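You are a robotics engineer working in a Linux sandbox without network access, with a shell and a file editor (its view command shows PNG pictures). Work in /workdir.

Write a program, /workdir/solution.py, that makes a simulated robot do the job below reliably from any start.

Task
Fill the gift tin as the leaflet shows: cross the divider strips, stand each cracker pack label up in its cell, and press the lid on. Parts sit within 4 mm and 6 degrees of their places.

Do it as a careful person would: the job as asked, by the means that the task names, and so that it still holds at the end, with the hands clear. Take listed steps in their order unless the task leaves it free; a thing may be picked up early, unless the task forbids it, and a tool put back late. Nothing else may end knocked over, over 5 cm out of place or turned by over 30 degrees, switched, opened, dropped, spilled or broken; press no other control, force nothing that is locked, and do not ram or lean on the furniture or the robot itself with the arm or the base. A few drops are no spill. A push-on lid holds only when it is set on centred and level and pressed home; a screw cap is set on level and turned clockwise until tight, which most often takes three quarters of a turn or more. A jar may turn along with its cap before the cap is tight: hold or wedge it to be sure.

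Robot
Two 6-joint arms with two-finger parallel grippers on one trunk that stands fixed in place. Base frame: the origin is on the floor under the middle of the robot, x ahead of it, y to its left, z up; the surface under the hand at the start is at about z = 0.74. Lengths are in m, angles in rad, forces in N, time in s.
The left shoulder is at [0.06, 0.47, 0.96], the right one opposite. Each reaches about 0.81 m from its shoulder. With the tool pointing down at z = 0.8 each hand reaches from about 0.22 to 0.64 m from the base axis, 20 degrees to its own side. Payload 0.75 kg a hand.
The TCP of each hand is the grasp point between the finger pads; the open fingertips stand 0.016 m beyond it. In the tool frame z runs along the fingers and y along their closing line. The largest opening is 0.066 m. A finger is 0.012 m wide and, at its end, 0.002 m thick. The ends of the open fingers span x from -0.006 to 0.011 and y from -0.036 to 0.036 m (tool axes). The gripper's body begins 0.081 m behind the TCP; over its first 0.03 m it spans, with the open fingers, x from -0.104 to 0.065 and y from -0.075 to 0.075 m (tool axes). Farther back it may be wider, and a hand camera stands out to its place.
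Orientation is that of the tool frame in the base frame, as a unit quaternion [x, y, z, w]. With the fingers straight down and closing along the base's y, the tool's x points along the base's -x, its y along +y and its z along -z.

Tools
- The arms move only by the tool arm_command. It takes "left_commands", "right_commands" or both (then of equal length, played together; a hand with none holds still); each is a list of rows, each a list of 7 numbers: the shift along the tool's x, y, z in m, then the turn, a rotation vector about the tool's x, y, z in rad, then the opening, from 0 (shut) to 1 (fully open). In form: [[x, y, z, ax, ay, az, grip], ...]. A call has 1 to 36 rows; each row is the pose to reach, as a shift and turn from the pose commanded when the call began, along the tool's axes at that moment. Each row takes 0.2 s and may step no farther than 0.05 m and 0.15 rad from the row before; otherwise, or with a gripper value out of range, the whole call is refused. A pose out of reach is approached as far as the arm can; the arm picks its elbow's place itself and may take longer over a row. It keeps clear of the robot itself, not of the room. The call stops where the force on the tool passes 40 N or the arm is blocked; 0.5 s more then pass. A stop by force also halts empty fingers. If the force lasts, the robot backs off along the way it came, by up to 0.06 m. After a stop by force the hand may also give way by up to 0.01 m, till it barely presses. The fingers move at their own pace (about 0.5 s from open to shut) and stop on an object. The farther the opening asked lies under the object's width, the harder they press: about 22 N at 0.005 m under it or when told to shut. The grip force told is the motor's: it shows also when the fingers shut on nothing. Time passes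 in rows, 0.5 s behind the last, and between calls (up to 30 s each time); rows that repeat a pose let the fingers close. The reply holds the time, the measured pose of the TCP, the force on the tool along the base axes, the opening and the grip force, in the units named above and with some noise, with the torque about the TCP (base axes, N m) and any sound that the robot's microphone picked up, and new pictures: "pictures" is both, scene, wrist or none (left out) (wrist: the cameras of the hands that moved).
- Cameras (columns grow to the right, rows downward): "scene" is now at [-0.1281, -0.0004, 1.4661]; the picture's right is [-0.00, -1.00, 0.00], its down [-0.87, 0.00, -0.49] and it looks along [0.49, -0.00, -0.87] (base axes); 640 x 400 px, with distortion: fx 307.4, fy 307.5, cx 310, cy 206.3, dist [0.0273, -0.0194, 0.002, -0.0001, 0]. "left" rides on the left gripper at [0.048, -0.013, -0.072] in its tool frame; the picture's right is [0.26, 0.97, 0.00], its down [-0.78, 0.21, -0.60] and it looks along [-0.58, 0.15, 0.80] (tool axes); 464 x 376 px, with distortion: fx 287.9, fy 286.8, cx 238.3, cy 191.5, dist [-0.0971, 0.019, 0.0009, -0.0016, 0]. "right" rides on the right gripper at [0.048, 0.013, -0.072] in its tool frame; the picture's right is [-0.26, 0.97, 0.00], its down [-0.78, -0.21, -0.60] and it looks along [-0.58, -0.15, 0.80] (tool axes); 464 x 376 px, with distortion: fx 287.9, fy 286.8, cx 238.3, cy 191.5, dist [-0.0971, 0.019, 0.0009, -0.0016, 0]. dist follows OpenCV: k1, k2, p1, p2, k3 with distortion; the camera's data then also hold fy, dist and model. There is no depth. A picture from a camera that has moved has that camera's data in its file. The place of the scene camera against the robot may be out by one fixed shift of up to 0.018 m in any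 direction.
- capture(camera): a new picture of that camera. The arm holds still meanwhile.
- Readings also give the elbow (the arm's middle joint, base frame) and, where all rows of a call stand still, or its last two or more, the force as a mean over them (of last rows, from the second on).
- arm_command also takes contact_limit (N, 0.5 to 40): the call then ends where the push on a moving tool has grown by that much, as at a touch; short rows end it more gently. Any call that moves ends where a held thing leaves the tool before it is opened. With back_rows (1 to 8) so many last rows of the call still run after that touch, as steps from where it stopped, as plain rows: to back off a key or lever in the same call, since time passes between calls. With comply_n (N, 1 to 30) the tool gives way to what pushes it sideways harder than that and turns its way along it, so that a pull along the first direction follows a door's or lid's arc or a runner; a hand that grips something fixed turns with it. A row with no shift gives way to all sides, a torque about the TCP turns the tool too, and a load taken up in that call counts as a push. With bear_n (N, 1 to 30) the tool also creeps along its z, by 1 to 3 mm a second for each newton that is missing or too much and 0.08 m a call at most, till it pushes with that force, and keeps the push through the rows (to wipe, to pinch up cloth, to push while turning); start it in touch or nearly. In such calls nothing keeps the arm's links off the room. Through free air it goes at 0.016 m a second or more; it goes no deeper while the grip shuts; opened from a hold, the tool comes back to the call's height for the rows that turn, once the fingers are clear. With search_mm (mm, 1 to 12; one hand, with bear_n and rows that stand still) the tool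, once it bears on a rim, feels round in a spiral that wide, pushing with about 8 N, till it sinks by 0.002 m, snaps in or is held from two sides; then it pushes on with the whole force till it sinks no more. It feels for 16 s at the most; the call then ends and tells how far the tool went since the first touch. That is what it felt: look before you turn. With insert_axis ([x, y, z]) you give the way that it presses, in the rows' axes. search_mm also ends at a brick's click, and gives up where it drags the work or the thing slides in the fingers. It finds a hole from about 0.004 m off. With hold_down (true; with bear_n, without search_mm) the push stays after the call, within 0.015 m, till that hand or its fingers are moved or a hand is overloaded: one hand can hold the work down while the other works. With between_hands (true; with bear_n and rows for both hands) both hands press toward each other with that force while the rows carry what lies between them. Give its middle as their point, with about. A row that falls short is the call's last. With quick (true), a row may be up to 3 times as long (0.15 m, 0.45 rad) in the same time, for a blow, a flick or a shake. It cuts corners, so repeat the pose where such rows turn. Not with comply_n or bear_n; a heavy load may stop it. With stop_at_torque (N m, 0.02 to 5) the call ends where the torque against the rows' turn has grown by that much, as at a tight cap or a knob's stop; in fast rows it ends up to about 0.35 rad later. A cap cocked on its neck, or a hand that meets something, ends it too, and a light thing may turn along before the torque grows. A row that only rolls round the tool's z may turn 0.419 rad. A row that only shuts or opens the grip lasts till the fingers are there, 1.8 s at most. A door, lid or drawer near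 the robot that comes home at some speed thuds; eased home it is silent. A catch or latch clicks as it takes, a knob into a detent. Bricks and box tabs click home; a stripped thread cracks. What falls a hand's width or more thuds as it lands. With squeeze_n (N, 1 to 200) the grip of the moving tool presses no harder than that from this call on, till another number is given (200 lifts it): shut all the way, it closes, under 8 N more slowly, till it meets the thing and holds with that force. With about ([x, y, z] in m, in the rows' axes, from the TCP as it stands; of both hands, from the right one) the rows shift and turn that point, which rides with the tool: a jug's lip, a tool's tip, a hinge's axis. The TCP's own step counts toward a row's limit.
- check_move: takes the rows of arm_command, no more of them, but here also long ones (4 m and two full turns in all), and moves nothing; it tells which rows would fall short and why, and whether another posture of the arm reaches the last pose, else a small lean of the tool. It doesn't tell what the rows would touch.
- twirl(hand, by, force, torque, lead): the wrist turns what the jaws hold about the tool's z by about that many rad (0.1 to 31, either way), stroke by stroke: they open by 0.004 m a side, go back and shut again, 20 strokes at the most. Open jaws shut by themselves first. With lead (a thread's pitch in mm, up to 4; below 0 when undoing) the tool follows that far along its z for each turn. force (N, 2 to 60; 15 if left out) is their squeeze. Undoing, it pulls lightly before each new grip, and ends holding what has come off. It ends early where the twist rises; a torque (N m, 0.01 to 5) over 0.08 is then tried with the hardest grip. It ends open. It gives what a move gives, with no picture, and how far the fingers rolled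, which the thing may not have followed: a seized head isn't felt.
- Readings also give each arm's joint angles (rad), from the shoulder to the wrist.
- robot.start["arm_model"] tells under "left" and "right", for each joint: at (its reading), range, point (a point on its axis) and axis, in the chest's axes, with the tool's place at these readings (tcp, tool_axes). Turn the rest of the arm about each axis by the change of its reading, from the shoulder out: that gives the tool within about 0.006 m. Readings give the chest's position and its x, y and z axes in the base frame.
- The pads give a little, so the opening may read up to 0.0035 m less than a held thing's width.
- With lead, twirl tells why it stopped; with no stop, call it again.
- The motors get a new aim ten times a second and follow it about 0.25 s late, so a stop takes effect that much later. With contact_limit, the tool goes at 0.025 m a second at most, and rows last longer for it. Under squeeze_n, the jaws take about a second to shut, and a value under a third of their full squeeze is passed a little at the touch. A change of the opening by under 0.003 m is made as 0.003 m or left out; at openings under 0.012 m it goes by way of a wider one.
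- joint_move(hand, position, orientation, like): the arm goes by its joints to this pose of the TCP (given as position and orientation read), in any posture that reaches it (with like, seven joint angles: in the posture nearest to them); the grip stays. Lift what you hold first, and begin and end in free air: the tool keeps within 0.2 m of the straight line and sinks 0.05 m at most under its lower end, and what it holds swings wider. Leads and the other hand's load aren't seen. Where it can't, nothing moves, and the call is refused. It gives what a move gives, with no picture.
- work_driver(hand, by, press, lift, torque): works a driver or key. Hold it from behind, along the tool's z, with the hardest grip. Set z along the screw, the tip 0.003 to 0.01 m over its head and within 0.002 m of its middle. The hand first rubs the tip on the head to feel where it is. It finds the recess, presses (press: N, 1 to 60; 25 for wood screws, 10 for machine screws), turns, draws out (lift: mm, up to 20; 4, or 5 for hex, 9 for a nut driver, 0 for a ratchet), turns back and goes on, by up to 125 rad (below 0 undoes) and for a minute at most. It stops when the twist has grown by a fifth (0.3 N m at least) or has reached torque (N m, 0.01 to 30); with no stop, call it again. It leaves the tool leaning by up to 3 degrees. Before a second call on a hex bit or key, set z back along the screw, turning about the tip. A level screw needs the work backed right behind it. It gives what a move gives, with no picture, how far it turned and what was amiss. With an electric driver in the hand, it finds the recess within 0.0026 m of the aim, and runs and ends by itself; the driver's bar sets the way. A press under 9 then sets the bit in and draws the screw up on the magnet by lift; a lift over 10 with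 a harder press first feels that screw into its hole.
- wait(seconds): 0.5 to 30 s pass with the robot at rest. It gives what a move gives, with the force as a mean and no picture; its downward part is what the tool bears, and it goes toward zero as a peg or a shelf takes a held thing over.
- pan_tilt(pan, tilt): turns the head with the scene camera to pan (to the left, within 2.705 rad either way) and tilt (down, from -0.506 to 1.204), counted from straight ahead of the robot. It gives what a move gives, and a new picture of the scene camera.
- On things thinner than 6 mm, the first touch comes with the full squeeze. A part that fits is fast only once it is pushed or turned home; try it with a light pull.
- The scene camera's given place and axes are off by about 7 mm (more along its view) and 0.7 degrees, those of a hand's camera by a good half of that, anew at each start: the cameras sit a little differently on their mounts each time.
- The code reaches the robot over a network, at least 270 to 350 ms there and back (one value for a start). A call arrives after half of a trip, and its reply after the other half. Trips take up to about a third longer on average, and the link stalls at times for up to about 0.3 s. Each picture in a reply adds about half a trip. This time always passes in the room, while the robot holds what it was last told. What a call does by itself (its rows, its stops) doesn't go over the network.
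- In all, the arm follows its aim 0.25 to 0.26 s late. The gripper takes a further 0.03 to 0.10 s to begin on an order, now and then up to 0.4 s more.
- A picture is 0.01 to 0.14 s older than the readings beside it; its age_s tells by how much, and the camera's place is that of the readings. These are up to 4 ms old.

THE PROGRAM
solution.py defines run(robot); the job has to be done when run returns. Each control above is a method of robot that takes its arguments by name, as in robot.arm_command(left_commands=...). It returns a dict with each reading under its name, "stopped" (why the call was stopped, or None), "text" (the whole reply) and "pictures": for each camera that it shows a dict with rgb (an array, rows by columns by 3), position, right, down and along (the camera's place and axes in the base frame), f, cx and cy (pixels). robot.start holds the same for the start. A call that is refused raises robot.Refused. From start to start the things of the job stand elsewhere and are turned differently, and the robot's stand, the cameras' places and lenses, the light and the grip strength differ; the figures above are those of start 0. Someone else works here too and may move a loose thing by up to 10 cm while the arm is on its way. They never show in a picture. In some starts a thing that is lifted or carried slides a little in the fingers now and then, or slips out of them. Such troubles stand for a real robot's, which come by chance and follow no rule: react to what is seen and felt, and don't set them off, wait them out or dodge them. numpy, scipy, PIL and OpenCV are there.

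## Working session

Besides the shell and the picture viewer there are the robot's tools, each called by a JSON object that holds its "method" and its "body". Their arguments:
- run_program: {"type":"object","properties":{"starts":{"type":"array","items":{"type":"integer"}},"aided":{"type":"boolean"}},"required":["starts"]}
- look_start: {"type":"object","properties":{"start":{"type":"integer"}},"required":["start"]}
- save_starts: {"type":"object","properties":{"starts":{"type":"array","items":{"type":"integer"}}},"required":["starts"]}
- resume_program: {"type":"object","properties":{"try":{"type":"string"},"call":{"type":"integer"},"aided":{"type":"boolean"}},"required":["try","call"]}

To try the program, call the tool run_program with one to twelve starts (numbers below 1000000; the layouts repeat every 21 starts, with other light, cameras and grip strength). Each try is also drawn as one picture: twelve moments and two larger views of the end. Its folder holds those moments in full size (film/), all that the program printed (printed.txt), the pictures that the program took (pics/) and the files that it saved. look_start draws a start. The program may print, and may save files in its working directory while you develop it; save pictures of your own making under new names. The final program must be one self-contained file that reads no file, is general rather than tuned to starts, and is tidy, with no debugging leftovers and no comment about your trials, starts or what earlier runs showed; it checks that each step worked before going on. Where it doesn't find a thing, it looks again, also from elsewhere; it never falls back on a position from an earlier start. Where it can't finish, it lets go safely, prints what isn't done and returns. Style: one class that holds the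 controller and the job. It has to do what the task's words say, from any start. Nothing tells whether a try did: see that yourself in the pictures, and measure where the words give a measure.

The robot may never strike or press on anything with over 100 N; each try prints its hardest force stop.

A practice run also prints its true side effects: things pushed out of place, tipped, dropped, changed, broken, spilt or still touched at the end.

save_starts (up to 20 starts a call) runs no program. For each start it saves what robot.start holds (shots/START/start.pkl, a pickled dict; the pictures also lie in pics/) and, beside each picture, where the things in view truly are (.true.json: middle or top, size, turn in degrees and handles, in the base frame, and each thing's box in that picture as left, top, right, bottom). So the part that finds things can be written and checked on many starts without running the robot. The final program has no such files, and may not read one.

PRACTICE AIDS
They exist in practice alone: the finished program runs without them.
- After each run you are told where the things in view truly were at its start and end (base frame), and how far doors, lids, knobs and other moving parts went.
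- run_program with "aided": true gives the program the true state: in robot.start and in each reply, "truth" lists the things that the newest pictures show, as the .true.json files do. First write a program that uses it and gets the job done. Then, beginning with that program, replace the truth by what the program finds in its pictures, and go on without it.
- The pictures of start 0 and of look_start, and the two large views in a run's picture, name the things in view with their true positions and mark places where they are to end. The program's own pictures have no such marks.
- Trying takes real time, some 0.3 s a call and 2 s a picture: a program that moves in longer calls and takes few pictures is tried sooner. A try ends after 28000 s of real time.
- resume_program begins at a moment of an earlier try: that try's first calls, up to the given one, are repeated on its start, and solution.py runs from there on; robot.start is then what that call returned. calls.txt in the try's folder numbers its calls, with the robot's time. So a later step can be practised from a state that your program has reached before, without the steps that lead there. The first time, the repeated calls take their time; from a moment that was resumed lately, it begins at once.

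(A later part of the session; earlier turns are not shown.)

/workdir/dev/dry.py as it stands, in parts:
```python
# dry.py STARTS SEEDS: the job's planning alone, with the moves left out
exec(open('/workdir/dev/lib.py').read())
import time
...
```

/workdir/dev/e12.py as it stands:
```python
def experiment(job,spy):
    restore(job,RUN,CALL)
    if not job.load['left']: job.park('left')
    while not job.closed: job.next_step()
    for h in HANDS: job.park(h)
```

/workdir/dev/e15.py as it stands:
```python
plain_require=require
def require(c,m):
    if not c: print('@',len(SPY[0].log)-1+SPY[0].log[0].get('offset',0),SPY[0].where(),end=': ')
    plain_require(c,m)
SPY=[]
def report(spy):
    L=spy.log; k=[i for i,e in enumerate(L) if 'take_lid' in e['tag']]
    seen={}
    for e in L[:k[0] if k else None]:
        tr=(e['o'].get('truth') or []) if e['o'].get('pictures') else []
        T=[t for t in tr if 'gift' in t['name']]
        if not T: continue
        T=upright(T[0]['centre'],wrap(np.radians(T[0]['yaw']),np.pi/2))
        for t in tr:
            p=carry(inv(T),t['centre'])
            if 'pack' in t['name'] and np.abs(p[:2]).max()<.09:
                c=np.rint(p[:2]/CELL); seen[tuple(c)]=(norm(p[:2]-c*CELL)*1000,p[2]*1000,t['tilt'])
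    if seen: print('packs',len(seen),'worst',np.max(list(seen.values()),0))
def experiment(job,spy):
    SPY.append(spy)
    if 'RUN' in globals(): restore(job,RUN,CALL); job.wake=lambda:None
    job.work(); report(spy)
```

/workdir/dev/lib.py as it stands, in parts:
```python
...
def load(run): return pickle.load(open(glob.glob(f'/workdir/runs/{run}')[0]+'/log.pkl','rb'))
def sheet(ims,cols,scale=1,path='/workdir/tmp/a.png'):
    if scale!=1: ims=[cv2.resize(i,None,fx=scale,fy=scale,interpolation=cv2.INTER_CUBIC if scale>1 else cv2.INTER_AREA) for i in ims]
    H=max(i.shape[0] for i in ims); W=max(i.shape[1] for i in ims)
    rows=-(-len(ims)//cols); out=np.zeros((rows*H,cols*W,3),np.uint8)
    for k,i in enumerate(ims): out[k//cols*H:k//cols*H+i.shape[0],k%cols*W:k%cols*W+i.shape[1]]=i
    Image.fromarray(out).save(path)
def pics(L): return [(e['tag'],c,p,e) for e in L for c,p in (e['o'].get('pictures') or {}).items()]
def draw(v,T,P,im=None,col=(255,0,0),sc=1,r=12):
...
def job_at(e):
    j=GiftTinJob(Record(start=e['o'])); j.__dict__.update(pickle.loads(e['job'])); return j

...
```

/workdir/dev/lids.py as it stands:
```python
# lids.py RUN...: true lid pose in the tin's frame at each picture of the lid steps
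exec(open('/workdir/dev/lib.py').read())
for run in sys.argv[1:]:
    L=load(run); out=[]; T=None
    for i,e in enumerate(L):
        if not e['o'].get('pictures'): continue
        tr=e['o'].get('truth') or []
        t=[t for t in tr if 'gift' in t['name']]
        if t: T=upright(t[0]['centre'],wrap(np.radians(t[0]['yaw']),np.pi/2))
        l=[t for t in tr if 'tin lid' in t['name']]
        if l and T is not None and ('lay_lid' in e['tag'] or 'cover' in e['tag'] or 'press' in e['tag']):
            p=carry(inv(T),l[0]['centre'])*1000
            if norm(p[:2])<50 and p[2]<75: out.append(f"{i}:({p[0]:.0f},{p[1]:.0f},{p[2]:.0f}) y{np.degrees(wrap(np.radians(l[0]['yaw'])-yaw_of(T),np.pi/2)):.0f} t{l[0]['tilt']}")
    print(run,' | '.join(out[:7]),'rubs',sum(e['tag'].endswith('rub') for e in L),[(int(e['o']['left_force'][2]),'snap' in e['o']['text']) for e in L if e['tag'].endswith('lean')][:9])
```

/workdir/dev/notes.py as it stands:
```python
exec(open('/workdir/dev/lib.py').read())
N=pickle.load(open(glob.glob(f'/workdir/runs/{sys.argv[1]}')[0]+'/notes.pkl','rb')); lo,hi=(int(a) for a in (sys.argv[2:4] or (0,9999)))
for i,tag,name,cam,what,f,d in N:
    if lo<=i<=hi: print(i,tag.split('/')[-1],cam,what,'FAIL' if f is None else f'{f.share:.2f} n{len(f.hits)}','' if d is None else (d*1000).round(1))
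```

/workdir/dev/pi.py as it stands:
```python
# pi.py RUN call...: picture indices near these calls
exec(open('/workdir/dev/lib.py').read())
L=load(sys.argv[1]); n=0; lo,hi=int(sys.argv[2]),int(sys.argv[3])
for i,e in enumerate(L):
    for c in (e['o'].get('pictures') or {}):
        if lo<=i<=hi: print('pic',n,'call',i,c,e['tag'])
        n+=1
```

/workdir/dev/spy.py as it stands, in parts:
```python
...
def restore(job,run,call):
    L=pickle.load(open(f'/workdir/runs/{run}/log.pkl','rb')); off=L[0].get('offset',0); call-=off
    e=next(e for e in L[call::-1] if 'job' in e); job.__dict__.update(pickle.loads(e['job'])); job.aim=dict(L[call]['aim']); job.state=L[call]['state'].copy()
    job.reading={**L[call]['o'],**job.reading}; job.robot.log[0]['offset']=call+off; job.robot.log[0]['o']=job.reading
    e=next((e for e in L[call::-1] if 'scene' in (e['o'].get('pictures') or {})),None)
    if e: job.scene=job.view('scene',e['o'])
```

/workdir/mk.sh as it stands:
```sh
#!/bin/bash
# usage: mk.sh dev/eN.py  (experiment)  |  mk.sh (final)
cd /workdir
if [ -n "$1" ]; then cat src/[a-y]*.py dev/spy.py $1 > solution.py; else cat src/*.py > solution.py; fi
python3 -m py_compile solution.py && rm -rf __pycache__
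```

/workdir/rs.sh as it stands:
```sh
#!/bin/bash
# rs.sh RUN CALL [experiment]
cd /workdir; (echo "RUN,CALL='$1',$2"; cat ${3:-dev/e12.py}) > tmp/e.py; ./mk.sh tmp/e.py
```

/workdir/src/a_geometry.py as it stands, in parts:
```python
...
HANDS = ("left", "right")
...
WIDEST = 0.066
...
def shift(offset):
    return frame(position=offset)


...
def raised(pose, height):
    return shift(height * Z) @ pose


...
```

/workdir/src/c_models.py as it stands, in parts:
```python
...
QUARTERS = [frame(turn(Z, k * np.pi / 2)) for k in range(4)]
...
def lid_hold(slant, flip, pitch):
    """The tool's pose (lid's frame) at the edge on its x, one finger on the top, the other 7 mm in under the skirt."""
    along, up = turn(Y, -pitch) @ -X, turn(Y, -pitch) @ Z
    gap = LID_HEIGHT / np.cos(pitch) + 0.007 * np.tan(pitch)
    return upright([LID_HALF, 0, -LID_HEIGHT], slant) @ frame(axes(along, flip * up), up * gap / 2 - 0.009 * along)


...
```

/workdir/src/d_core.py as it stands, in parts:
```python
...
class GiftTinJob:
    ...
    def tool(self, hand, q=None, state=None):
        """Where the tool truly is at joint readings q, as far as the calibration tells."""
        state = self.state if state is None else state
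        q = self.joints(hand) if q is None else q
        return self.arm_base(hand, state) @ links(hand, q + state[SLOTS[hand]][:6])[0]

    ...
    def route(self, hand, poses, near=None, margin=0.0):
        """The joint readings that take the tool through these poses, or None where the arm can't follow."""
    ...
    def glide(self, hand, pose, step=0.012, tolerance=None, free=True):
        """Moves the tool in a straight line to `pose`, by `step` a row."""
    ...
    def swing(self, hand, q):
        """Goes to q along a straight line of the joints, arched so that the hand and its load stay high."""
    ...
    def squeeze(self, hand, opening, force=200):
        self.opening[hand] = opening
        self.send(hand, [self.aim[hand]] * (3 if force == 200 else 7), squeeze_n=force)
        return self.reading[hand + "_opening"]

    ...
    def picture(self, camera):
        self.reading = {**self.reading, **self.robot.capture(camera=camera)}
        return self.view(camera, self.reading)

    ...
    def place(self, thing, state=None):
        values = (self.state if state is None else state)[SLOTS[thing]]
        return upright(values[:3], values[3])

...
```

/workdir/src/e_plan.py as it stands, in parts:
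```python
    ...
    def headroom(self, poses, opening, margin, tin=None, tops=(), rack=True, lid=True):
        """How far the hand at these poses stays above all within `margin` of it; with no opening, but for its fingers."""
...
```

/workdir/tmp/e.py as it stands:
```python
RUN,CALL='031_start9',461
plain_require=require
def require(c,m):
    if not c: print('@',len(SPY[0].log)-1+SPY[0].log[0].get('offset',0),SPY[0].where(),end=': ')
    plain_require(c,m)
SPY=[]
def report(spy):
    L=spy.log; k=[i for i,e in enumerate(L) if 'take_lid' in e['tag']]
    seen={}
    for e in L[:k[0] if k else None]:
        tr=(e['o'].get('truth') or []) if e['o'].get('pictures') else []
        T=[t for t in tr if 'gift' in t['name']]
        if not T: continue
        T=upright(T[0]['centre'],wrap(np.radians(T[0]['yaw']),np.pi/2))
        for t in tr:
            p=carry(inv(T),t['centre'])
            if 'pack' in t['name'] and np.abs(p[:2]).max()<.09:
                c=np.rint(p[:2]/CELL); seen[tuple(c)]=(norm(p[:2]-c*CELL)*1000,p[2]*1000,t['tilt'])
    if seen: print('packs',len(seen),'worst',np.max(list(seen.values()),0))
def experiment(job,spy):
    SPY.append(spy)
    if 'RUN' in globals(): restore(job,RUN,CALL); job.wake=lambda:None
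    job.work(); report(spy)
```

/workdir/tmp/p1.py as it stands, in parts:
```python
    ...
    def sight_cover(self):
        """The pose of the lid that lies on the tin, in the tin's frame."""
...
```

{"method": "resume_program", "body": {"try": "031_start9", "call": 461, "aided": true}}

```text
start 9: the program ran to its end; ended at 1501 s after 41 calls; force stops 0; side effects: none; picture: runs/032_start9/film.png
truly, at the start (base frame, m): gift tin middle [0.51, -0.07, 0.772], turned -90.0 degrees; divider strip middle [0.564, -0.191, 0.765], turned -1.0 degrees; divider strip middle [0.563, -0.225, 0.765], turned -1.0 degrees; divider strip middle [0.563, -0.259, 0.765], turned -1.0 degrees; divider strip middle [0.562, -0.293, 0.765], turned -1.0 degrees; seaweed cracker pack middle [0.366, -0.255, 0.767], turned -13.0 degrees; soy cracker pack middle [0.331, 0.167, 0.767], turned 52.0 degrees; soy cracker pack middle [0.694, 0.215, 0.767], turned 43.0 degrees; soy cracker pack middle [0.294, 0.008, 0.767], turned -77.0 degrees; seaweed cracker pack middle [0.374, 0.077, 0.767], turned -8.0 degrees; shrimp cracker pack middle [0.452, 0.261, 0.767], turned -138.0 degrees; seaweed cracker pack middle [0.626, 0.104, 0.767], turned 125.0 degrees; seaweed cracker pack middle [0.545, 0.099, 0.767], turned 174.0 degrees; soy cracker pack middle [0.585, 0.214, 0.767], turned -178.0 degrees; tin lid middle [0.571, -0.433, 0.794], turned -87.0 degrees; strip rack middle [0.563, -0.242, 0.749], turned -91.0 degrees
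truly, at the end (base frame, m): gift tin middle [0.307, 0.006, 0.772], turned -92.0 degrees; tin lid middle [0.307, 0.006, 0.799], turned -2.0 degrees; thumb nut middle [0.48, 0.562, 0.817], turned -90.0 degrees; new heating bar middle [0.48, 0.68, 0.801], turned -90.0 degrees; scorched heating bar middle [0.53, 0.405, 0.758], turned 0.0 degrees; bar rest middle [0.53, 0.405, 0.746], turned 0.0 degrees; lid block middle [0.571, -0.433, 0.77], turned -87.0 degrees; press bar middle [0.599, 0.68, 0.908], turned to 100.0 degrees (shut 0.0, open 100.0)
truly, parts that move: press bar turns from 0 (shut) to 100 (open) degrees: 100 at the start, 100 to 100 on the way, 100 at the end
The tin is filled and closed.
packs 8 worst [ 2.4 -1.   0. ]
calls 42 pics 5
```

```bash
cd /workdir && rm -f .gitignore; mkdir -p bak && cp -r src bak/src_032; python3 dev/lids.py 032_start9; python3 dev/notes.py 032_start9; ./mk.sh dev/e15.py
```

```text
032_start9 5:(-3,-0,33) y1 t5 | 14:(-3,-0,33) y0 t5 | 26:(1,0,28) y0 t0 | 39:(0,0,27) y0 t0 rubs 0 [(10, False), (16, False), (18, True), (27, False), (-2, False)]
2 look_over scene lid 0.84 n136 
5 watch_tin left tin 0.75 n59 
14 watch_tin left tin 0.78 n60 
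26 watch_tin left tin 0.85 n46 
39 watch_tin left tin 0.80 n61 
```

{"method": "run_program", "body": {"starts": [10,17,18,19,20,25,47,27,34,36], "aided": true}}

```text
start 10: the program ran to its end; ended at 1678 s after 541 calls; force stops 0; side effects: none; picture: runs/033_start10/film.png
truly, at the start (base frame, m): gift tin middle [0.497, -0.066, 0.772], turned -87.0 degrees; divider strip middle [0.395, -0.199, 0.765], turned 8.0 degrees; divider strip middle [0.4, -0.233, 0.765], turned 8.0 degrees; divider strip middle [0.405, -0.266, 0.765], turned 8.0 degrees; divider strip middle [0.41, -0.3, 0.765], turned 8.0 degrees; seaweed cracker pack middle [0.336, -0.018, 0.767], turned -15.0 degrees; soy cracker pack middle [0.357, 0.07, 0.767], turned -106.0 degrees; soy cracker pack middle [0.606, 0.299, 0.767], turned 42.0 degrees; soy cracker pack middle [0.395, 0.164, 0.767], turned 10.0 degrees; seaweed cracker pack middle [0.542, 0.094, 0.767], turned -104.0 degrees; shrimp cracker pack middle [0.308, 0.185, 0.767], turned 3.0 degrees; seaweed cracker pack middle [0.411, 0.286, 0.767], turned 71.0 degrees; seaweed cracker pack middle [0.495, 0.282, 0.767], turned -128.0 degrees; soy cracker pack middle [0.652, 0.01, 0.767], turned -167.0 degrees; tin lid middle [0.461, -0.465, 0.794], turned -82.0 degrees; strip rack middle [0.403, -0.249, 0.749], turned -82.0 degrees
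truly, at the end (base frame, m): gift tin middle [0.29, 0.007, 0.772], turned -90.0 degrees; divider strip middle [0.261, 0.008, 0.761], turned 90.0 degrees; divider strip middle [0.319, 0.007, 0.761], turned 90.0 degrees; divider strip middle [0.29, -0.022, 0.761], turned 0.0 degrees; divider strip middle [0.29, 0.037, 0.761], turned 0.0 degrees; seaweed cracker pack middle [0.29, 0.065, 0.771], turned -169.0 degrees; soy cracker pack middle [0.347, -0.052, 0.771], turned 179.0 degrees; soy cracker pack middle [0.23, 0.066, 0.771], turned 12.0 degrees; soy cracker pack middle [0.348, 0.066, 0.771], turned -83.0 degrees; seaweed cracker pack middle [0.29, -0.052, 0.771], turned -157.0 degrees; shrimp cracker pack middle [0.29, 0.007, 0.771], turned -17.0 degrees; seaweed cracker pack middle [0.347, 0.006, 0.771], turned 76.0 degrees; seaweed cracker pack middle [0.231, 0.007, 0.771], turned 75.0 degrees; soy cracker pack middle [0.652, 0.01, 0.767], turned -167.0 degrees; tin lid middle [0.461, -0.465, 0.794], turned -82.0 degrees; thumb nut middle [0.48, 0.562, 0.817], turned -90.0 degrees
@ 284 next_step/set_pack/take_pack: Looking again: a seaweed pack isn't where it was.
@ 408 set_pack/set_aside/take_pack: Looking again: a soy pack isn't where it was.
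@ 428 set_pack/set_aside/take_pack: Looking again: a soy pack isn't where it was.
@ 450 set_pack/set_aside/take_pack: Looking again: a soy pack isn't where it was.
@ 471 set_pack/set_aside/take_pack: Looking again: a soy pack isn't where it was.
@ 494 set_pack/set_aside/take_pack: Looking again: a soy pack isn't where it was.
@ 516 set_pack/set_aside/take_pack: Looking again: a soy pack isn't where it was.
@ 538 set_pack/set_aside/take_pack: Looking again: a soy pack isn't where it was.
Not done.
packs 8 worst [ 1.9 -1.   0. ]
calls 542 pics 119

start 17: the program ran to its end; ended at 1569 s after 517 calls; force stops 0; side effects: none; picture: runs/033_start17/film.png
truly, at the start (base frame, m): gift tin middle [0.481, -0.042, 0.772], turned -89.0 degrees; divider strip middle [0.563, -0.185, 0.765], turned -19.0 degrees; divider strip middle [0.552, -0.218, 0.765], turned -19.0 degrees; divider strip middle [0.541, -0.25, 0.765], turned -19.0 degrees; divider strip middle [0.53, -0.282, 0.765], turned -19.0 degrees; seaweed cracker pack middle [0.482, 0.156, 0.767], turned 37.0 degrees; soy cracker pack middle [0.262, 0.138, 0.767], turned -76.0 degrees; soy cracker pack middle [0.706, 0.207, 0.767], turned -112.0 degrees; soy cracker pack middle [0.272, -0.053, 0.767], turned -55.0 degrees; seaweed cracker pack middle [0.4, 0.336, 0.767], turned -89.0 degrees; shrimp cracker pack middle [0.582, 0.215, 0.767], turned 19.0 degrees; seaweed cracker pack middle [0.653, -0.071, 0.767], turned -24.0 degrees; seaweed cracker pack middle [0.624, 0.111, 0.767], turned 117.0 degrees; soy cracker pack middle [0.552, 0.32, 0.767], turned 17.0 degrees; tin lid middle [0.453, -0.446, 0.794], turned -86.0 degrees; strip rack middle [0.547, -0.234, 0.749], turned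 -109.0 degrees
truly, at the end (base frame, m): gift tin middle [0.295, 0.006, 0.772], turned -91.0 degrees; tin lid middle [0.295, 0.006, 0.8], turned -91.0 degrees; thumb nut middle [0.48, 0.562, 0.817], turned -90.0 degrees; lid block middle [0.453, -0.446, 0.77], turned -86.0 degrees; new heating bar middle [0.48, 0.68, 0.801], turned -90.0 degrees; scorched heating bar middle [0.53, 0.405, 0.758], turned 0.0 degrees; bar rest middle [0.53, 0.405, 0.746], turned 0.0 degrees; press bar middle [0.599, 0.68, 0.908], turned to 100.0 degrees (shut 0.0, open 100.0)
truly, parts that move: press bar turns from 0 (shut) to 100 (open) degrees: 100 at the start, 100 to 100 on the way, 100 at the end
!! 324 set_pack/take_pack/glide stopped in row 7 (right hand): the held thing left the tool; the commanded pose is now the measured one []
@ 324 set_pack/take_pack/glide: Looking again: the right arm was stopped.
The tin is filled and closed.
packs 9 worst [ 2.5 -1.   0. ]
calls 518 pics 92

start 18: the program ran to its end; ended at 1626 s after 502 calls; force stops 0; side effects: none; picture: runs/033_start18/film.png
truly, at the start (base frame, m): gift tin middle [0.51, 0.03, 0.772], turned -90.0 degrees; divider strip middle [0.534, -0.098, 0.765], turned -6.0 degrees; divider strip middle [0.53, -0.131, 0.765], turned -6.0 degrees; divider strip middle [0.527, -0.165, 0.765], turned -6.0 degrees; divider strip middle [0.523, -0.199, 0.765], turned -6.0 degrees; seaweed cracker pack middle [0.302, 0.214, 0.767], turned 163.0 degrees; soy cracker pack middle [0.435, 0.186, 0.767], turned 94.0 degrees; soy cracker pack middle [0.64, 0.401, 0.767], turned 67.0 degrees; soy cracker pack middle [0.526, 0.27, 0.767], turned 141.0 degrees; seaweed cracker pack middle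 [0.352, 0.334, 0.767], turned 68.0 degrees; shrimp cracker pack middle [0.51, 0.391, 0.767], turned 123.0 degrees; seaweed cracker pack middle [0.616, 0.17, 0.767], turned 131.0 degrees; seaweed cracker pack middle [0.431, 0.331, 0.767], turned 82.0 degrees; soy cracker pack middle [0.675, 0.048, 0.767], turned -87.0 degrees; tin lid middle [0.569, -0.35, 0.794], turned -109.0 degrees; strip rack middle [0.529, -0.148, 0.749], turned -96.0 degrees
truly, at the end (base frame, m): gift tin middle [0.29, 0.016, 0.772], turned -89.0 degrees; divider strip middle [0.261, 0.015, 0.761], turned 91.0 degrees; divider strip middle [0.319, 0.016, 0.761], turned 91.0 degrees; divider strip middle [0.289, 0.045, 0.761], turned 1.0 degrees; divider strip middle [0.291, -0.014, 0.761], turned -179.0 degrees; seaweed cracker pack middle [0.233, 0.014, 0.771], turned 31.0 degrees; soy cracker pack middle [0.348, 0.074, 0.771], turned 177.0 degrees; soy cracker pack middle [0.233, -0.043, 0.771], turned -59.0 degrees; soy cracker pack middle [0.229, 0.074, 0.771], turned 120.0 degrees; seaweed cracker pack middle [0.348, 0.016, 0.771], turned 72.0 degrees; shrimp cracker pack middle [0.29, 0.015, 0.771], turned 67.0 degrees; seaweed cracker pack middle [0.291, -0.043, 0.771], turned 70.0 degrees; seaweed cracker pack middle [0.289, 0.074, 0.771], turned 171.0 degrees; soy cracker pack middle [0.675, 0.048, 0.767], turned -87.0 degrees; tin lid middle [0.569, -0.35, 0.794], turned -109.0 degrees; thumb nut middle [0.48, 0.662, 0.817], turned -90.0 degrees
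@ 345 set_pack/set_aside/take_pack: Looking again: a soy pack isn't where it was.
@ 368 set_pack/set_aside/take_pack: Looking again: a soy pack isn't where it was.
@ 389 set_pack/set_aside/take_pack: Looking again: a soy pack isn't where it was.
@ 410 set_pack/set_aside/take_pack: Looking again: a soy pack isn't where it was.
@ 433 set_pack/set_aside/take_pack: Looking again: a soy pack isn't where it was.
@ 455 set_pack/set_aside/take_pack: Looking again: a soy pack isn't where it was.
@ 477 set_pack/set_aside/take_pack: Looking again: a soy pack isn't where it was.
@ 499 set_pack/set_aside/take_pack: Looking again: a soy pack isn't where it was.
Not done.
packs 8 worst [ 1.9 -1.   0. ]
calls 503 pics 115

start 19: the program ran to its end; ended at 1457 s after 474 calls; force stops 0; side effects: none; picture: runs/033_start19/film.png
truly, at the start (base frame, m): gift tin middle [0.51, -0.02, 0.772], turned -90.0 degrees; divider strip middle [0.513, -0.157, 0.765], turned 18.0 degrees; divider strip middle [0.523, -0.19, 0.765], turned 18.0 degrees; divider strip middle [0.534, -0.222, 0.765], turned 18.0 degrees; divider strip middle [0.544, -0.254, 0.765], turned 18.0 degrees; seaweed cracker pack middle [0.465, 0.354, 0.767], turned 105.0 degrees; soy cracker pack middle [0.288, 0.164, 0.767], turned -21.0 degrees; soy cracker pack middle [0.515, 0.235, 0.767], turned -84.0 degrees; soy cracker pack middle [0.547, 0.161, 0.767], turned -3.0 degrees; seaweed cracker pack middle [0.364, 0.311, 0.767], turned -116.0 degrees; shrimp cracker pack middle [0.426, 0.12, 0.767], turned 101.0 degrees; seaweed cracker pack middle [0.664, -0.046, 0.767], turned -4.0 degrees; seaweed cracker pack middle [0.685, 0.254, 0.767], turned -5.0 degrees; soy cracker pack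 middle [0.639, 0.377, 0.767], turned -3.0 degrees; tin lid middle [0.481, -0.451, 0.794], turned -121.0 degrees; strip rack middle [0.529, -0.206, 0.749], turned -72.0 degrees
truly, at the end (base frame, m): gift tin middle [0.292, 0.008, 0.772], turned -91.0 degrees; tin lid middle [0.292, 0.008, 0.799], turned -91.0 degrees; thumb nut middle [0.48, 0.612, 0.817], turned -90.0 degrees; lid block middle [0.481, -0.451, 0.77], turned -121.0 degrees; scorched heating bar middle [0.53, 0.455, 0.758], turned 0.0 degrees; bar rest middle [0.53, 0.455, 0.746], turned 0.0 degrees; new heating bar middle [0.48, 0.73, 0.801], turned -90.0 degrees; press bar middle [0.599, 0.73, 0.908], turned to 100.0 degrees (shut 0.0, open 100.0)
truly, parts that move: press bar turns from 0 (shut) to 100 (open) degrees: 100 at the start, 100 to 100 on the way, 100 at the end
!! 341 set_pack/take_pack/glide stopped in row 7 (left hand): the held thing left the tool; the commanded pose is now the measured one []
@ 341 set_pack/take_pack/glide: Looking again: the left arm was stopped.
The tin is filled and closed.
packs 9 worst [ 2.1 -1.   0. ]
calls 475 pics 89

start 20: the program ran to its end; ended at 1565 s after 518 calls; force stops 0; side effects: none; picture: runs/033_start20/film.png
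truly, at the start (base frame, m): gift tin middle [0.496, -0.065, 0.772], turned 88.0 degrees; divider strip middle [0.48, -0.249, 0.765], turned -18.0 degrees; divider strip middle [0.469, -0.282, 0.765], turned -18.0 degrees; divider strip middle [0.459, -0.314, 0.765], turned -18.0 degrees; divider strip middle [0.449, -0.347, 0.765], turned -18.0 degrees; seaweed cracker pack middle [0.653, 0.014, 0.767], turned 80.0 degrees; soy cracker pack middle [0.339, -0.023, 0.767], turned -77.0 degrees; soy cracker pack middle [0.299, 0.106, 0.767], turned 37.0 degrees; soy cracker pack middle [0.333, -0.211, 0.767], turned 86.0 degrees; seaweed cracker pack middle [0.47, 0.088, 0.767], turned 158.0 degrees; shrimp cracker pack middle [0.425, 0.194, 0.767], turned 175.0 degrees; seaweed cracker pack middle [0.736, 0.253, 0.767], turned 162.0 degrees; seaweed cracker pack middle [0.562, 0.085, 0.767], turned -136.0 degrees; soy cracker pack middle [0.475, 0.327, 0.767], turned 105.0 degrees; tin lid middle [0.569, -0.49, 0.794], turned -89.0 degrees; strip rack middle [0.464, -0.298, 0.749], turned -108.0 degrees
truly, at the end (base frame, m): gift tin middle [0.297, 0.002, 0.772], turned 89.0 degrees; tin lid middle [0.297, 0.002, 0.799], turned -1.0 degrees; thumb nut middle [0.48, 0.562, 0.817], turned -90.0 degrees; new heating bar middle [0.48, 0.68, 0.801], turned -90.0 degrees; scorched heating bar middle [0.53, 0.405, 0.758], turned 0.0 degrees; strip rack middle [0.464, -0.299, 0.749], turned -108.0 degrees; bar rest middle [0.53, 0.405, 0.746], turned 0.0 degrees; lid block middle [0.569, -0.49, 0.77], turned -89.0 degrees; press bar middle [0.599, 0.68, 0.908], turned to 100.0 degrees (shut 0.0, open 100.0)
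truly, parts that move: press bar turns from 0 (shut) to 100 (open) degrees: 100 at the start, 100 to 100 on the way, 100 at the end
!! 487 press_lid/nudge_lid/glide  ["left hand out of reach, approached as far as the arm can: row 8 (row 8: the arm would meet the robot's body; short by 0.006 m and 0.0 rad)"]
@ 487 press_lid/nudge_lid/glide: Looking again: the left arm was stopped.
The tin is filled and closed.
packs 9 worst [ 2.6 -1.   0. ]
calls 519 pics 89

start 25: the program ran to its end; ended at 1651 s after 544 calls; force stops 0; side effects: none; picture: runs/033_start25/film.png
truly, at the start (base frame, m): gift tin middle [0.555, -0.091, 0.772], turned -89.0 degrees; divider strip middle [0.557, -0.22, 0.765], turned 1.0 degrees; divider strip middle [0.558, -0.254, 0.765], turned 1.0 degrees; divider strip middle [0.559, -0.288, 0.765], turned 1.0 degrees; divider strip middle [0.56, -0.322, 0.765], turned 1.0 degrees; seaweed cracker pack middle [0.224, -0.001, 0.767], turned -74.0 degrees; soy cracker pack middle [0.272, 0.289, 0.767], turned -143.0 degrees; soy cracker pack middle [0.414, 0.092, 0.767], turned -52.0 degrees; soy cracker pack middle [0.496, 0.074, 0.767], turned -12.0 degrees; seaweed cracker pack middle [0.375, 0.182, 0.767], turned -163.0 degrees; shrimp cracker pack middle [0.524, 0.313, 0.767], turned 69.0 degrees; seaweed cracker pack middle [0.576, 0.088, 0.767], turned 153.0 degrees; seaweed cracker pack middle [0.533, 0.195, 0.767], turned 176.0 degrees; soy cracker pack middle [0.711, 0.193, 0.767], turned -9.0 degrees; tin lid middle [0.488, -0.478, 0.794], turned -100.0 degrees
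truly, at the end (base frame, m): gift tin middle [0.301, 0.005, 0.772], turned -90.0 degrees; tin lid middle [0.301, 0.005, 0.799], turned -90.0 degrees; thumb nut middle [0.48, 0.562, 0.817], turned -90.0 degrees; lid block middle [0.488, -0.478, 0.77], turned -100.0 degrees; new heating bar middle [0.48, 0.68, 0.801], turned -90.0 degrees; scorched heating bar middle [0.53, 0.405, 0.758], turned 0.0 degrees; bar rest middle [0.53, 0.405, 0.746], turned 0.0 degrees; press bar middle [0.599, 0.68, 0.908], turned to 100.0 degrees (shut 0.0, open 100.0); strip rack middle [0.559, -0.27, 0.749], turned -88.0 degrees
truly, parts that move: press bar turns from 0 (shut) to 100 (open) degrees: 100 at the start, 100 to 100 on the way, 100 at the end
@ 384 next_step/set_pack/take_pack: Looking again: a soy pack isn't where it was.
The tin is filled and closed.
packs 9 worst [ 1.9 -1.   0. ]
calls 545 pics 91

start 47: the program ran to its end; ended at 1648 s after 523 calls; force stops 0; side effects: tin lid on the floor; picture: runs/033_start47/film.png
truly, at the start (base frame, m): gift tin middle [0.378, -0.005, 0.772], turned -93.0 degrees; divider strip middle [0.52, -0.135, 0.765], turned 4.0 degrees; divider strip middle [0.522, -0.169, 0.765], turned 4.0 degrees; divider strip middle [0.524, -0.203, 0.765], turned 4.0 degrees; divider strip middle [0.526, -0.237, 0.765], turned 4.0 degrees; seaweed cracker pack middle [0.597, -0.071, 0.767], turned -61.0 degrees; soy cracker pack middle [0.527, 0.188, 0.767], turned 48.0 degrees; soy cracker pack middle [0.34, 0.201, 0.767], turned 139.0 degrees; soy cracker pack middle [0.433, 0.182, 0.767], turned 23.0 degrees; seaweed cracker pack middle [0.386, 0.294, 0.767], turned -110.0 degrees; shrimp cracker pack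 middle [0.52, 0.103, 0.767], turned 107.0 degrees; seaweed cracker pack middle [0.712, 0.239, 0.767], turned 156.0 degrees; seaweed cracker pack middle [0.648, 0.132, 0.767], turned -179.0 degrees; soy cracker pack middle [0.631, 0.282, 0.767], turned 13.0 degrees; tin lid middle [0.392, -0.387, 0.794], turned -61.0 degrees; strip rack middle [0.523, -0.186, 0.749], turned -86.0 degrees
truly, at the end (base frame, m): gift tin middle [0.296, 0.011, 0.772], turned -90.0 degrees; divider strip middle [0.267, 0.011, 0.761], turned 90.0 degrees; divider strip middle [0.325, 0.011, 0.761], turned 90.0 degrees; divider strip middle [0.295, -0.018, 0.761], turned 0.0 degrees; divider strip middle [0.296, 0.04, 0.761], turned 0.0 degrees; seaweed cracker pack middle [0.354, 0.011, 0.771], turned -134.0 degrees; soy cracker pack middle [0.354, 0.068, 0.771], turned 124.0 degrees; soy cracker pack middle [0.238, -0.047, 0.771], turned 46.0 degrees; soy cracker pack middle [0.237, 0.071, 0.771], turned 15.0 degrees; seaweed cracker pack middle [0.296, -0.048, 0.771], turned 166.0 degrees; shrimp cracker pack middle [0.296, 0.012, 0.771], turned 77.0 degrees; seaweed cracker pack middle [0.296, 0.069, 0.771], turned 70.0 degrees; seaweed cracker pack middle [0.238, 0.011, 0.771], turned 68.0 degrees; soy cracker pack middle [0.352, -0.048, 0.771], turned -14.0 degrees; tin lid middle [0.807, -1.26, 0.008], turned -116.0 degrees; lid block middle [0.4, -0.408, 0.77], turned -63.0 degrees
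@ 431 next_step/lay_lid: Looking again: the lid can't be brought over the tin.
@ 440 look_over/spot: Looking again: the tin can't be seen.
!! 441 withdraw_both/withdraw/squeeze  ['heard: thud, thud']
@ 455 look_over/spot: Looking again: the lid can't be seen.
@ 468 look_over/spot: Looking again: the lid can't be seen.
@ 482 look_over/spot: Looking again: the lid can't be seen.
@ 496 look_over/spot: Looking again: the lid can't be seen.
@ 509 look_over/spot: Looking again: the lid can't be seen.
@ 523 look_over/spot: Looking again: the lid can't be seen.
Not done.
packs 9 worst [ 2.6 -1.   0. ]
calls 524 pics 106

start 27: the program ran to its end; ended at 1488 s after 488 calls; force stops 0; side effects: none; picture: runs/033_start27/film.png
truly, at the start (base frame, m): gift tin middle [0.509, 0.008, 0.772], turned -91.0 degrees; divider strip middle [0.406, -0.123, 0.765], turned 8.0 degrees; divider strip middle [0.411, -0.157, 0.765], turned 8.0 degrees; divider strip middle [0.415, -0.19, 0.765], turned 8.0 degrees; divider strip middle [0.42, -0.224, 0.765], turned 8.0 degrees; seaweed cracker pack middle [0.442, 0.276, 0.767], turned -76.0 degrees; soy cracker pack middle [0.681, 0.336, 0.767], turned 6.0 degrees; soy cracker pack middle [0.438, 0.197, 0.767], turned 74.0 degrees; soy cracker pack middle [0.534, 0.159, 0.767], turned 44.0 degrees; seaweed cracker pack middle [0.546, 0.389, 0.767], turned 71.0 degrees; shrimp cracker pack middle [0.46, 0.398, 0.767], turned -131.0 degrees; seaweed cracker pack middle [0.301, -0.016, 0.767], turned 11.0 degrees; seaweed cracker pack middle [0.551, 0.299, 0.767], turned 176.0 degrees; soy cracker pack middle [0.231, 0.293, 0.767], turned -10.0 degrees; tin lid middle [0.437, -0.369, 0.794], turned -102.0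 degrees; strip rack middle [0.413, -0.173, 0.749], turned -82.0 degrees
truly, at the end (base frame, m): gift tin middle [0.297, 0.0, 0.772], turned -90.0 degrees; tin lid middle [0.297, 0.0, 0.799], turned -90.0 degrees; lid block middle [0.437, -0.369, 0.77], turned -102.0 degrees; thumb nut middle [0.48, 0.662, 0.817], turned -90.0 degrees; scorched heating bar middle [0.53, 0.505, 0.758], turned 0.0 degrees; bar rest middle [0.53, 0.505, 0.746], turned 0.0 degrees; new heating bar middle [0.48, 0.78, 0.801], turned -90.0 degrees; strip rack middle [0.413, -0.175, 0.749], turned -82.0 degrees
The tin is filled and closed.
packs 9 worst [ 2. -1.  0.]
calls 489 pics 82

start 34: the program ran to its end; ended at 1748 s after 584 calls; force stops 1, the hardest at 40 N; side effects: none; picture: runs/033_start34/film.png
truly, at the start (base frame, m): gift tin middle [0.467, 0.016, 0.772], turned -88.0 degrees; divider strip middle [0.506, -0.122, 0.765], turned 0.0 degrees; divider strip middle [0.506, -0.156, 0.765], turned 0.0 degrees; divider strip middle [0.506, -0.19, 0.765], turned 0.0 degrees; divider strip middle [0.506, -0.224, 0.765], turned 0.0 degrees; seaweed cracker pack middle [0.569, 0.248, 0.767], turned -2.0 degrees; soy cracker pack middle [0.726, 0.283, 0.767], turned 79.0 degrees; soy cracker pack middle [0.381, 0.422, 0.767], turned -30.0 degrees; soy cracker pack middle [0.24, 0.081, 0.767], turned 91.0 degrees; seaweed cracker pack middle [0.469, 0.183, 0.767], turned -19.0 degrees; shrimp cracker pack middle [0.511, 0.377, 0.767], turned 44.0 degrees; seaweed cracker pack middle [0.364, 0.247, 0.767], turned 49.0 degrees; seaweed cracker pack middle [0.479, 0.272, 0.767], turned 104.0 degrees; soy cracker pack middle [0.627, 0.388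, 0.767], turned 173.0 degrees; tin lid middle [0.389, -0.347, 0.794], turned -88.0 degrees; strip rack middle [0.506, -0.173, 0.749], turned -90.0 degrees
truly, at the end (base frame, m): gift tin middle [0.292, 0.005, 0.772], turned -95.0 degrees; tin lid middle [0.292, 0.005, 0.8], turned -95.0 degrees; lid block middle [0.389, -0.347, 0.77], turned -88.0 degrees; thumb nut middle [0.48, 0.662, 0.817], turned -90.0 degrees; scorched heating bar middle [0.53, 0.505, 0.758], turned 0.0 degrees; bar rest middle [0.53, 0.505, 0.746], turned 0.0 degrees; new heating bar middle [0.48, 0.78, 0.801], turned -90.0 degrees
@ 468 next_step/press_lid: Looking again: the lid isn't home.
@ 484 next_step/press_lid: Looking again: the lid isn't home.
@ 500 next_step/press_lid: Looking again: the lid isn't home.
@ 516 next_step/press_lid: Looking again: the lid isn't home.
!! 531 next_step/press_lid/lean stopped in row 5 (left hand): the force on the tool passed its limit at 40 N (the readings are from after the  []
@ 533 next_step/press_lid: Looking again: the lid isn't home.
@ 549 next_step/press_lid: Looking again: the lid isn't home.
@ 566 next_step/press_lid: Looking again: the lid isn't home.
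@ 582 next_step/press_lid: Looking again: the lid isn't home.
Not done.
packs 9 worst [ 2.8 -1.   0. ]
calls 585 pics 100

start 36: the program ran to its end; ended at 1870 s after 590 calls; force stops 0; side effects: none; picture: runs/033_start36/film.png
truly, at the start (base frame, m): gift tin middle [0.602, -0.048, 0.772], turned 90.0 degrees; divider strip middle [0.56, -0.164, 0.765], turned 0.0 degrees; divider strip middle [0.56, -0.198, 0.765], turned 0.0 degrees; divider strip middle [0.56, -0.232, 0.765], turned 0.0 degrees; divider strip middle [0.56, -0.266, 0.765], turned 0.0 degrees; seaweed cracker pack middle [0.41, 0.018, 0.767], turned -81.0 degrees; soy cracker pack middle [0.371, 0.375, 0.767], turned 164.0 degrees; soy cracker pack middle [0.322, 0.105, 0.767], turned -102.0 degrees; soy cracker pack middle [0.431, 0.157, 0.767], turned 15.0 degrees; seaweed cracker pack middle [0.625, 0.133, 0.767], turned 160.0 degrees; shrimp cracker pack middle [0.57, 0.229, 0.767], turned 71.0 degrees; seaweed cracker pack middle [0.429, 0.274, 0.767], turned -53.0 degrees; seaweed cracker pack middle [0.599, 0.344, 0.767], turned 73.0 degrees; soy cracker pack middle [0.724, 0.176, 0.767], turned 0.0 degrees; tin lid middle [0.481, -0.396, 0.794], turned -100.0 degrees; strip rack middle [0.56, -0.215, 0.749], turned -90.0 degrees
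truly, at the end (base frame, m): gift tin middle [0.296, 0.018, 0.772], turned 91.0 degrees; divider strip middle [0.267, 0.018, 0.761], turned 91.0 degrees; divider strip middle [0.325, 0.019, 0.761], turned 91.0 degrees; divider strip middle [0.297, -0.01, 0.761], turned 1.0 degrees; divider strip middle [0.296, 0.047, 0.761], turned 1.0 degrees; seaweed cracker pack middle [0.238, 0.018, 0.771], turned 125.0 degrees; soy cracker pack middle [0.352, 0.078, 0.771], turned -133.0 degrees; soy cracker pack middle [0.239, -0.04, 0.771], turned -60.0 degrees; soy cracker pack middle [0.236, 0.077, 0.771], turned 11.0 degrees; seaweed cracker pack middle [0.294, 0.075, 0.771], turned -64.0 degrees; shrimp cracker pack middle [0.296, 0.018, 0.771], turned 30.0 degrees; seaweed cracker pack middle [0.297, -0.04, 0.771], turned -115.0 degrees; seaweed cracker pack middle [0.354, 0.019, 0.771], turned 65.0 degrees; soy cracker pack middle [0.724, 0.176, 0.767], turned 0.0 degrees; tin lid middle [0.481, -0.396, 0.794], turned -100.0 degrees; thumb nut middle [0.53, 0.612, 0.817], turned -90.0 degrees
@ 425 set_pack/set_aside/take_pack: Looking again: a soy pack isn't where it was.
@ 451 set_pack/set_aside/take_pack: Looking again: a soy pack isn't where it was.
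@ 474 set_pack/set_aside/take_pack: Looking again: a soy pack isn't where it was.
@ 495 set_pack/set_aside/take_pack: Looking again: a soy pack isn't where it was.
@ 519 set_pack/set_aside/take_pack: Looking again: a soy pack isn't where it was.
@ 541 set_pack/set_aside/take_pack: Looking again: a soy pack isn't where it was.
@ 564 set_pack/set_aside/take_pack: Looking again: a soy pack isn't where it was.
@ 588 set_pack/set_aside/take_pack: Looking again: a soy pack isn't where it was.
Not done.
packs 8 worst [ 1.9 -1.   0. ]
calls 591 pics 126
```

```bash
cd /workdir && python3 dev/pi.py 033_start10 398 408; python3 dev/notes.py 033_start10 398 430;  python3 dev/pi.py 033_start36 415 425; python3 dev/notes.py 033_start36 415 426; python3 dev/pi.py 033_start18 335 345; python3 dev/notes.py 033_start18 335 346; python3 dev/lids.py $(ls runs | grep 033_)
```

```text
pic 74 call 402 right next_step/set_pack/lower_pack
pic 75 call 406 left set_pack/set_aside/take_pack
pic 76 call 408 left set_pack/set_aside/take_pack
406 take_pack left pack 0.98 n64 
412 look_over scene lid 0.83 n136 
412 look_over scene tin 0.66 n122 
414 study_tin left tin 0.75 n87 
417 study_tin left tin 0.85 n108 
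420 study_tin right tin 0.67 n88 
423 study_tin right tin 0.78 n110 
426 take_pack left pack 0.97 n59 
pic 67 call 417 left next_step/set_pack/lower_pack
pic 68 call 420 left set_pack/set_aside/take_pack
pic 69 call 422 left set_pack/set_aside/take_pack
pic 70 call 425 left set_pack/set_aside/take_pack
422 take_pack left pack 1.00 n72 
pic 63 call 341 left next_step/set_pack/lower_pack
pic 64 call 343 left set_pack/set_aside/take_pack
pic 65 call 345 left set_pack/set_aside/take_pack
343 take_pack left pack 1.00 n72 
033_start10  rubs 0 []
033_start17 480:(1,4,58) y0 t7 | 491:(3,0,33) y0 t5 | 502:(0,0,28) y1 t0 | 515:(0,0,28) y0 t0 rubs 0 [(12, True), (16, False), (19, False), (29, False), (0, False)]
033_start18  rubs 0 []
033_start19 440:(-1,4,59) y0 t7 | 451:(-0,2,33) y0 t4 | 460:(0,0,28) y0 t0 | 472:(0,0,27) y0 t0 rubs 0 [(9, False), (17, False), (22, True), (25, False), (-2, False)]
033_start20 472:(-2,4,58) y0 t7 | 484:(-1,1,33) y0 t4 | 495:(-1,1,33) y0 t4 | 504:(1,0,28) y-0 t0 | 516:(-0,0,27) y-0 t0 rubs 0 [(11, False), (16, False), (18, True), (30, False), (0, False)]
033_start25 517:(0,4,58) y0 t7 | 530:(0,0,28) y0 t0 | 541:(0,0,27) y0 t0 rubs 0 [(11, False), (16, False), (19, True), (28, False), (-1, False)]
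033_start27 456:(0,4,58) y0 t7 | 466:(-1,2,33) y0 t4 | 474:(0,0,28) y0 t0 | 486:(0,0,27) y0 t0 rubs 0 [(11, False), (17, False), (21, True), (27, False), (-3, False)]
033_start34 445:(-0,4,58) y1 t7 | 457:(-1,-0,28) y0 t0 | 474:(0,-1,28) y0 t0 | 490:(0,-0,28) y0 t0 | 506:(0,-0,28) y0 t0 | 522:(0,-0,28) y0 t0 | 539:(-1,-0,28) y0 t0 rubs 0 [(7, False), (15, False), (19, False), (23, False), (31, False), (37, False), (-2, False), (12, False), (15, False)]
033_start36  rubs 0 []
033_start47  rubs 0 []
```

```bash
cd /workdir && cat > dev/vv.py <<'E'
# vv.py cols scale RUN:call[,call] ...
exec(open('/workdir/dev/lib.py').read())
ims=[]
for a in sys.argv[3:]:
    r,cs=a.split(':'); L=load(r); off=L[0].get('offset',0)
    for c in cs.split(','):
        for cam,p in L[int(c)-off]['o']['pictures'].items():
            im=p['rgb'].copy(); cv2.putText(im,f'{r} {c} {cam}',(3,12),0,0.4,(255,0,0),1); ims.append(im)
sheet(ims,int(sys.argv[1]),float(sys.argv[2]))
E
python3 dev/vv.py 3 0.9 033_start10:406,408 033_start36:420,422,425 033_start18:345; cat > tmp/t.py <<'E'
exec(open('/workdir/dev/lib.py').read())
L=load('033_start34')
for i in range(444,469):
    e=L[i]; print(i,e['tag'][-22:],[l for l in e['o']['text'].split('\n') if 'heard' in l], e['o']['left_force'][2], (job_at(e).tool('left')[2,3]*1000).round(1))
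E
python3 tmp/t.py
```

```text
444 lay_lid/glide/glide [] -1.2 958.5
445 next_step/lay_lid [] -1.2 958.5
446 ext_step/lay_lid/glide [] -0.7 958.5
447 lay_lid/glide/glide [] -1.1 958.6
448 lay_lid/glide/glide [] -0.9 958.7
449 ext_step/lay_lid/glide [] -1.0 958.8
450 ext_step/lay_lid/glide [] -0.2 958.8
451 t_step/lay_lid/squeeze [] 0.3 958.8
452 ext_step/lay_lid/glide [] 0.3 958.8
453 ext_step/lay_lid/glide [] -0.4 958.8
454 lay_lid/park/swing [] 0.2 958.8
455 park/swing/jump [] 0.3 958.8
456 _cover/watch_tin/swing [] -1.3 931.6
457 /sight_cover/watch_tin [] -1.3 931.6
458 t_step/press_lid/swing [] -2.2 876.4
459 t_step/press_lid/glide [] -2.7 839.7
460 t_step/press_lid/glide ['heard: snap'] 1.0 826.9
461 xt_step/press_lid/lean [] 7.6 826.1
462 xt_step/press_lid/lean [] 15.7 826.0
463 xt_step/press_lid/lean [] 19.0 825.8
464 xt_step/press_lid/lean [] 23.7 825.8
465 xt_step/press_lid/lean [] 31.9 825.7
466 xt_step/press_lid/lean [] 37.9 825.6
467 xt_step/press_lid/lean [] -2.9 826.0
468 t_step/press_lid/glide [] -0.1 885.8
```

View /workdir/tmp/a.png

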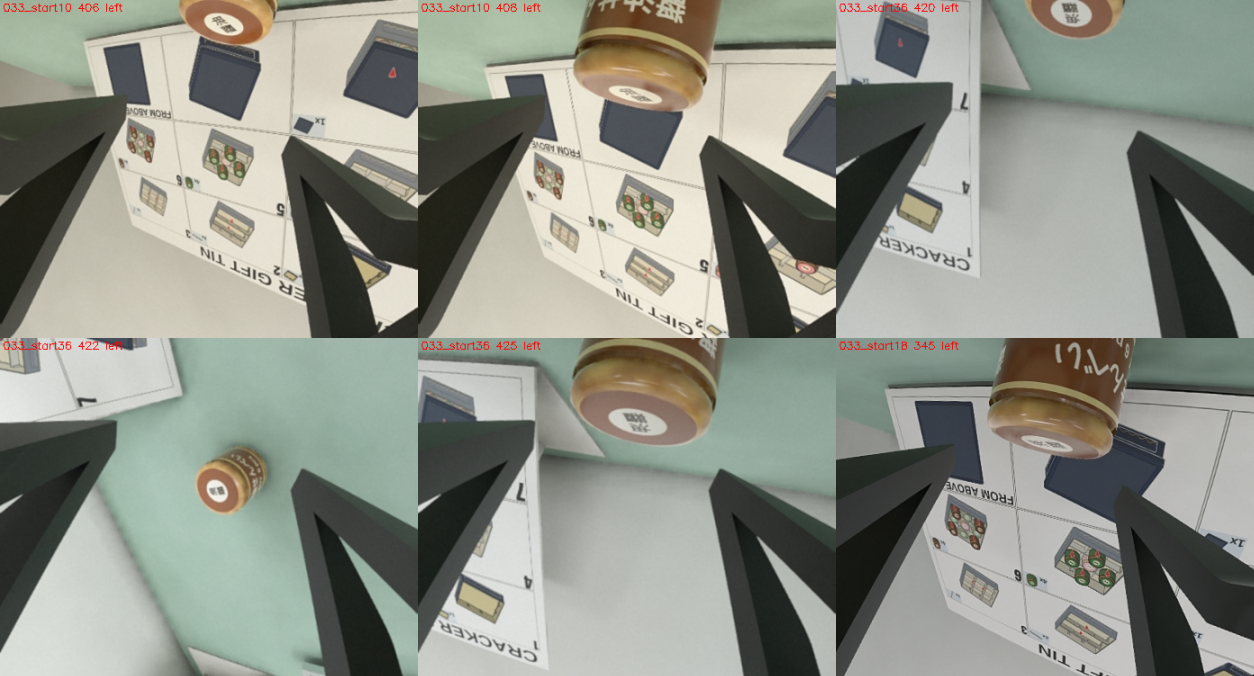

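```bash
cd /workdir && cat > tmp/t.py <<'E'
exec(open('/workdir/dev/lib.py').read())
for r in '033_start17 033_start34 031_start8 031_start11 030_start7 033_start19 033_start20 033_start25 033_start27'.split():
    L=load(r); k=[i for i,e in enumerate(L) if e['tag'].endswith('lean')][0]; out=[]
    for e in L[k-1:k+6]:
        if 'press_lid' not in e['tag'] or 'sight' in e['tag']: break
        out.append(f"{e['o']['left_force'][2]:.0f}N {job_at(e).tool('left')[2,3]*1000:.1f}"+('*' if 'snap' in e['o']['text'] else ''))
    P=[e for e in L[:k] if e['o'].get('pictures')][-1]['o']['truth']; Q=[e for e in L[k:] if e['o'].get('pictures')][0]['o']['truth']
    print(r,out,[t['centre'] for t in P if t['name'] in('tin lid','gift tin')],[t['centre'] for t in Q if t['name'] in('tin lid','gift tin')], job_at(L[k]).tool('left')[:2,3].round(4)*1000)
print([t for t in Q if t['name'] in('tin lid','gift tin')])
E
python3 tmp/t.py
```

```text
033_start17 ['0N 825.8', '12N 825.7*', '17N 825.6', '19N 825.6', '30N 825.6', '-1N 825.8', '-3N 885.6'] [[0.295, 0.006, 0.772], [0.295, 0.006, 0.8]] [[0.295, 0.006, 0.772], [0.295, 0.006, 0.8]] [299.1   2.6]
033_start34 ['1N 826.9*', '8N 826.1', '16N 826.0', '19N 825.8', '24N 825.8', '32N 825.7', '38N 825.6'] [[0.294, 0.003, 0.772], [0.293, 0.003, 0.8]] [[0.293, 0.005, 0.772], [0.293, 0.004, 0.8]] [293.2   4.2]
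031_start8 ['-0N 825.8', '11N 825.5*', '-1N 825.8', '1N 885.8'] [[0.298, 0.009, 0.772], [0.298, 0.009, 0.8]] [[0.298, 0.009, 0.772], [0.298, 0.009, 0.8]] [294.5   7.3]
031_start11 ['-1N 825.9', '11N 825.8*', '-2N 826.0', '-2N 885.7'] [[0.292, 0.005, 0.772], [0.293, 0.006, 0.805]] [[0.293, 0.005, 0.772], [0.293, 0.004, 0.8]] [297.9   5. ]
030_start7 ['3N 826.3', '11N 826.4*', '0N 826.3', '-1N 886.9'] [[0.299, 0.01, 0.772], [0.299, 0.012, 0.805]] [[0.299, 0.01, 0.772], [0.299, 0.009, 0.8]] [303.3  10.4]
033_start19 ['3N 825.4', '10N 825.4', '18N 825.2', '22N 824.2*', '26N 824.2', '-3N 824.1', '-2N 886.2'] [[0.292, 0.008, 0.772], [0.292, 0.008, 0.8]] [[0.292, 0.008, 0.772], [0.292, 0.008, 0.799]] [299.4   1.7]
033_start20 ['2N 824.9', '12N 824.7', '16N 824.7', '18N 823.8*', '30N 823.8', '-1N 824.0', '-2N 885.0'] [[0.297, 0.002, 0.772], [0.298, 0.002, 0.8]] [[0.297, 0.002, 0.772], [0.297, 0.002, 0.799]] [298.9   2. ]
033_start25 ['3N 825.2', '11N 825.0', '17N 824.8', '19N 824.0*', '29N 823.9', '-2N 824.3', '0N 884.8'] [[0.301, 0.005, 0.772], [0.301, 0.005, 0.8]] [[0.301, 0.005, 0.772], [0.301, 0.005, 0.799]] [299.2   5.6]
033_start27 ['4N 826.0', '11N 825.9', '17N 825.7', '21N 824.8*', '27N 824.7', '-4N 825.5', '-1N 886.5'] [[0.298, 0.0, 0.772], [0.298, 0.0, 0.8]] [[0.297, 0.0, 0.772], [0.297, 0.0, 0.799]] [297.7  -3.4]
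[{'name': 'gift tin', 'centre': [0.297, 0.0, 0.772], 'size': [0.179, 0.179, 0.064], 'yaw': -90.0, 'tilt': 0, 'foot_top_z': [0.74, 0.804]}, {'name': 'tin lid', 'centre': [0.297, 0.0, 0.799], 'size': [0.186, 0.186, 0.017], 'yaw': -90.0, 'tilt': 0, 'foot_top_z': [0.79, 0.807]}]
```

```bash
cd /workdir && cat > dev/e16.py <<'E'
def experiment(job,spy):
    SPY.append(spy); restore(job,RUN,CALL)
    job.opening['left']=WIDEST; job.adrift={h:99 for h in HANDS}
    lid=job.place('tin')@job.sight_cover(); hand='right'
    def show(t): 
        job.picture('left'); print(t,[(u['name'],u['centre'],u['tilt'],u['foot_top_z']) for u in spy.truth if u['name'] in('tin lid','gift tin')],job.reading['right_opening'])
    show('before')
    for flip in (1,-1):
        pose=shift([0,-0.0045,0])@lid@QUARTERS[3]@lid_hold(0,flip,0.3); away=pose@shift(-0.03*Z)
        path=job.route(hand,[raised(away,.08),away,pose],np.zeros(6),.03)
        if path is not None and job.headroom([pose],0,.002,lid=False)>0.002: break
    job.opening[hand]=0.04; job.swing(hand,path[0]); job.glide(hand,away,.008); job.glide(hand,pose,.004,.001,free=False)
    job.squeeze(hand,0); show('gripped')
    job.glide(hand,raised(pose,.018),.002,free=False); show('lifted')
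E
./rs.sh 033_start34 468 dev/e16.py
```

```text
(no output)
```

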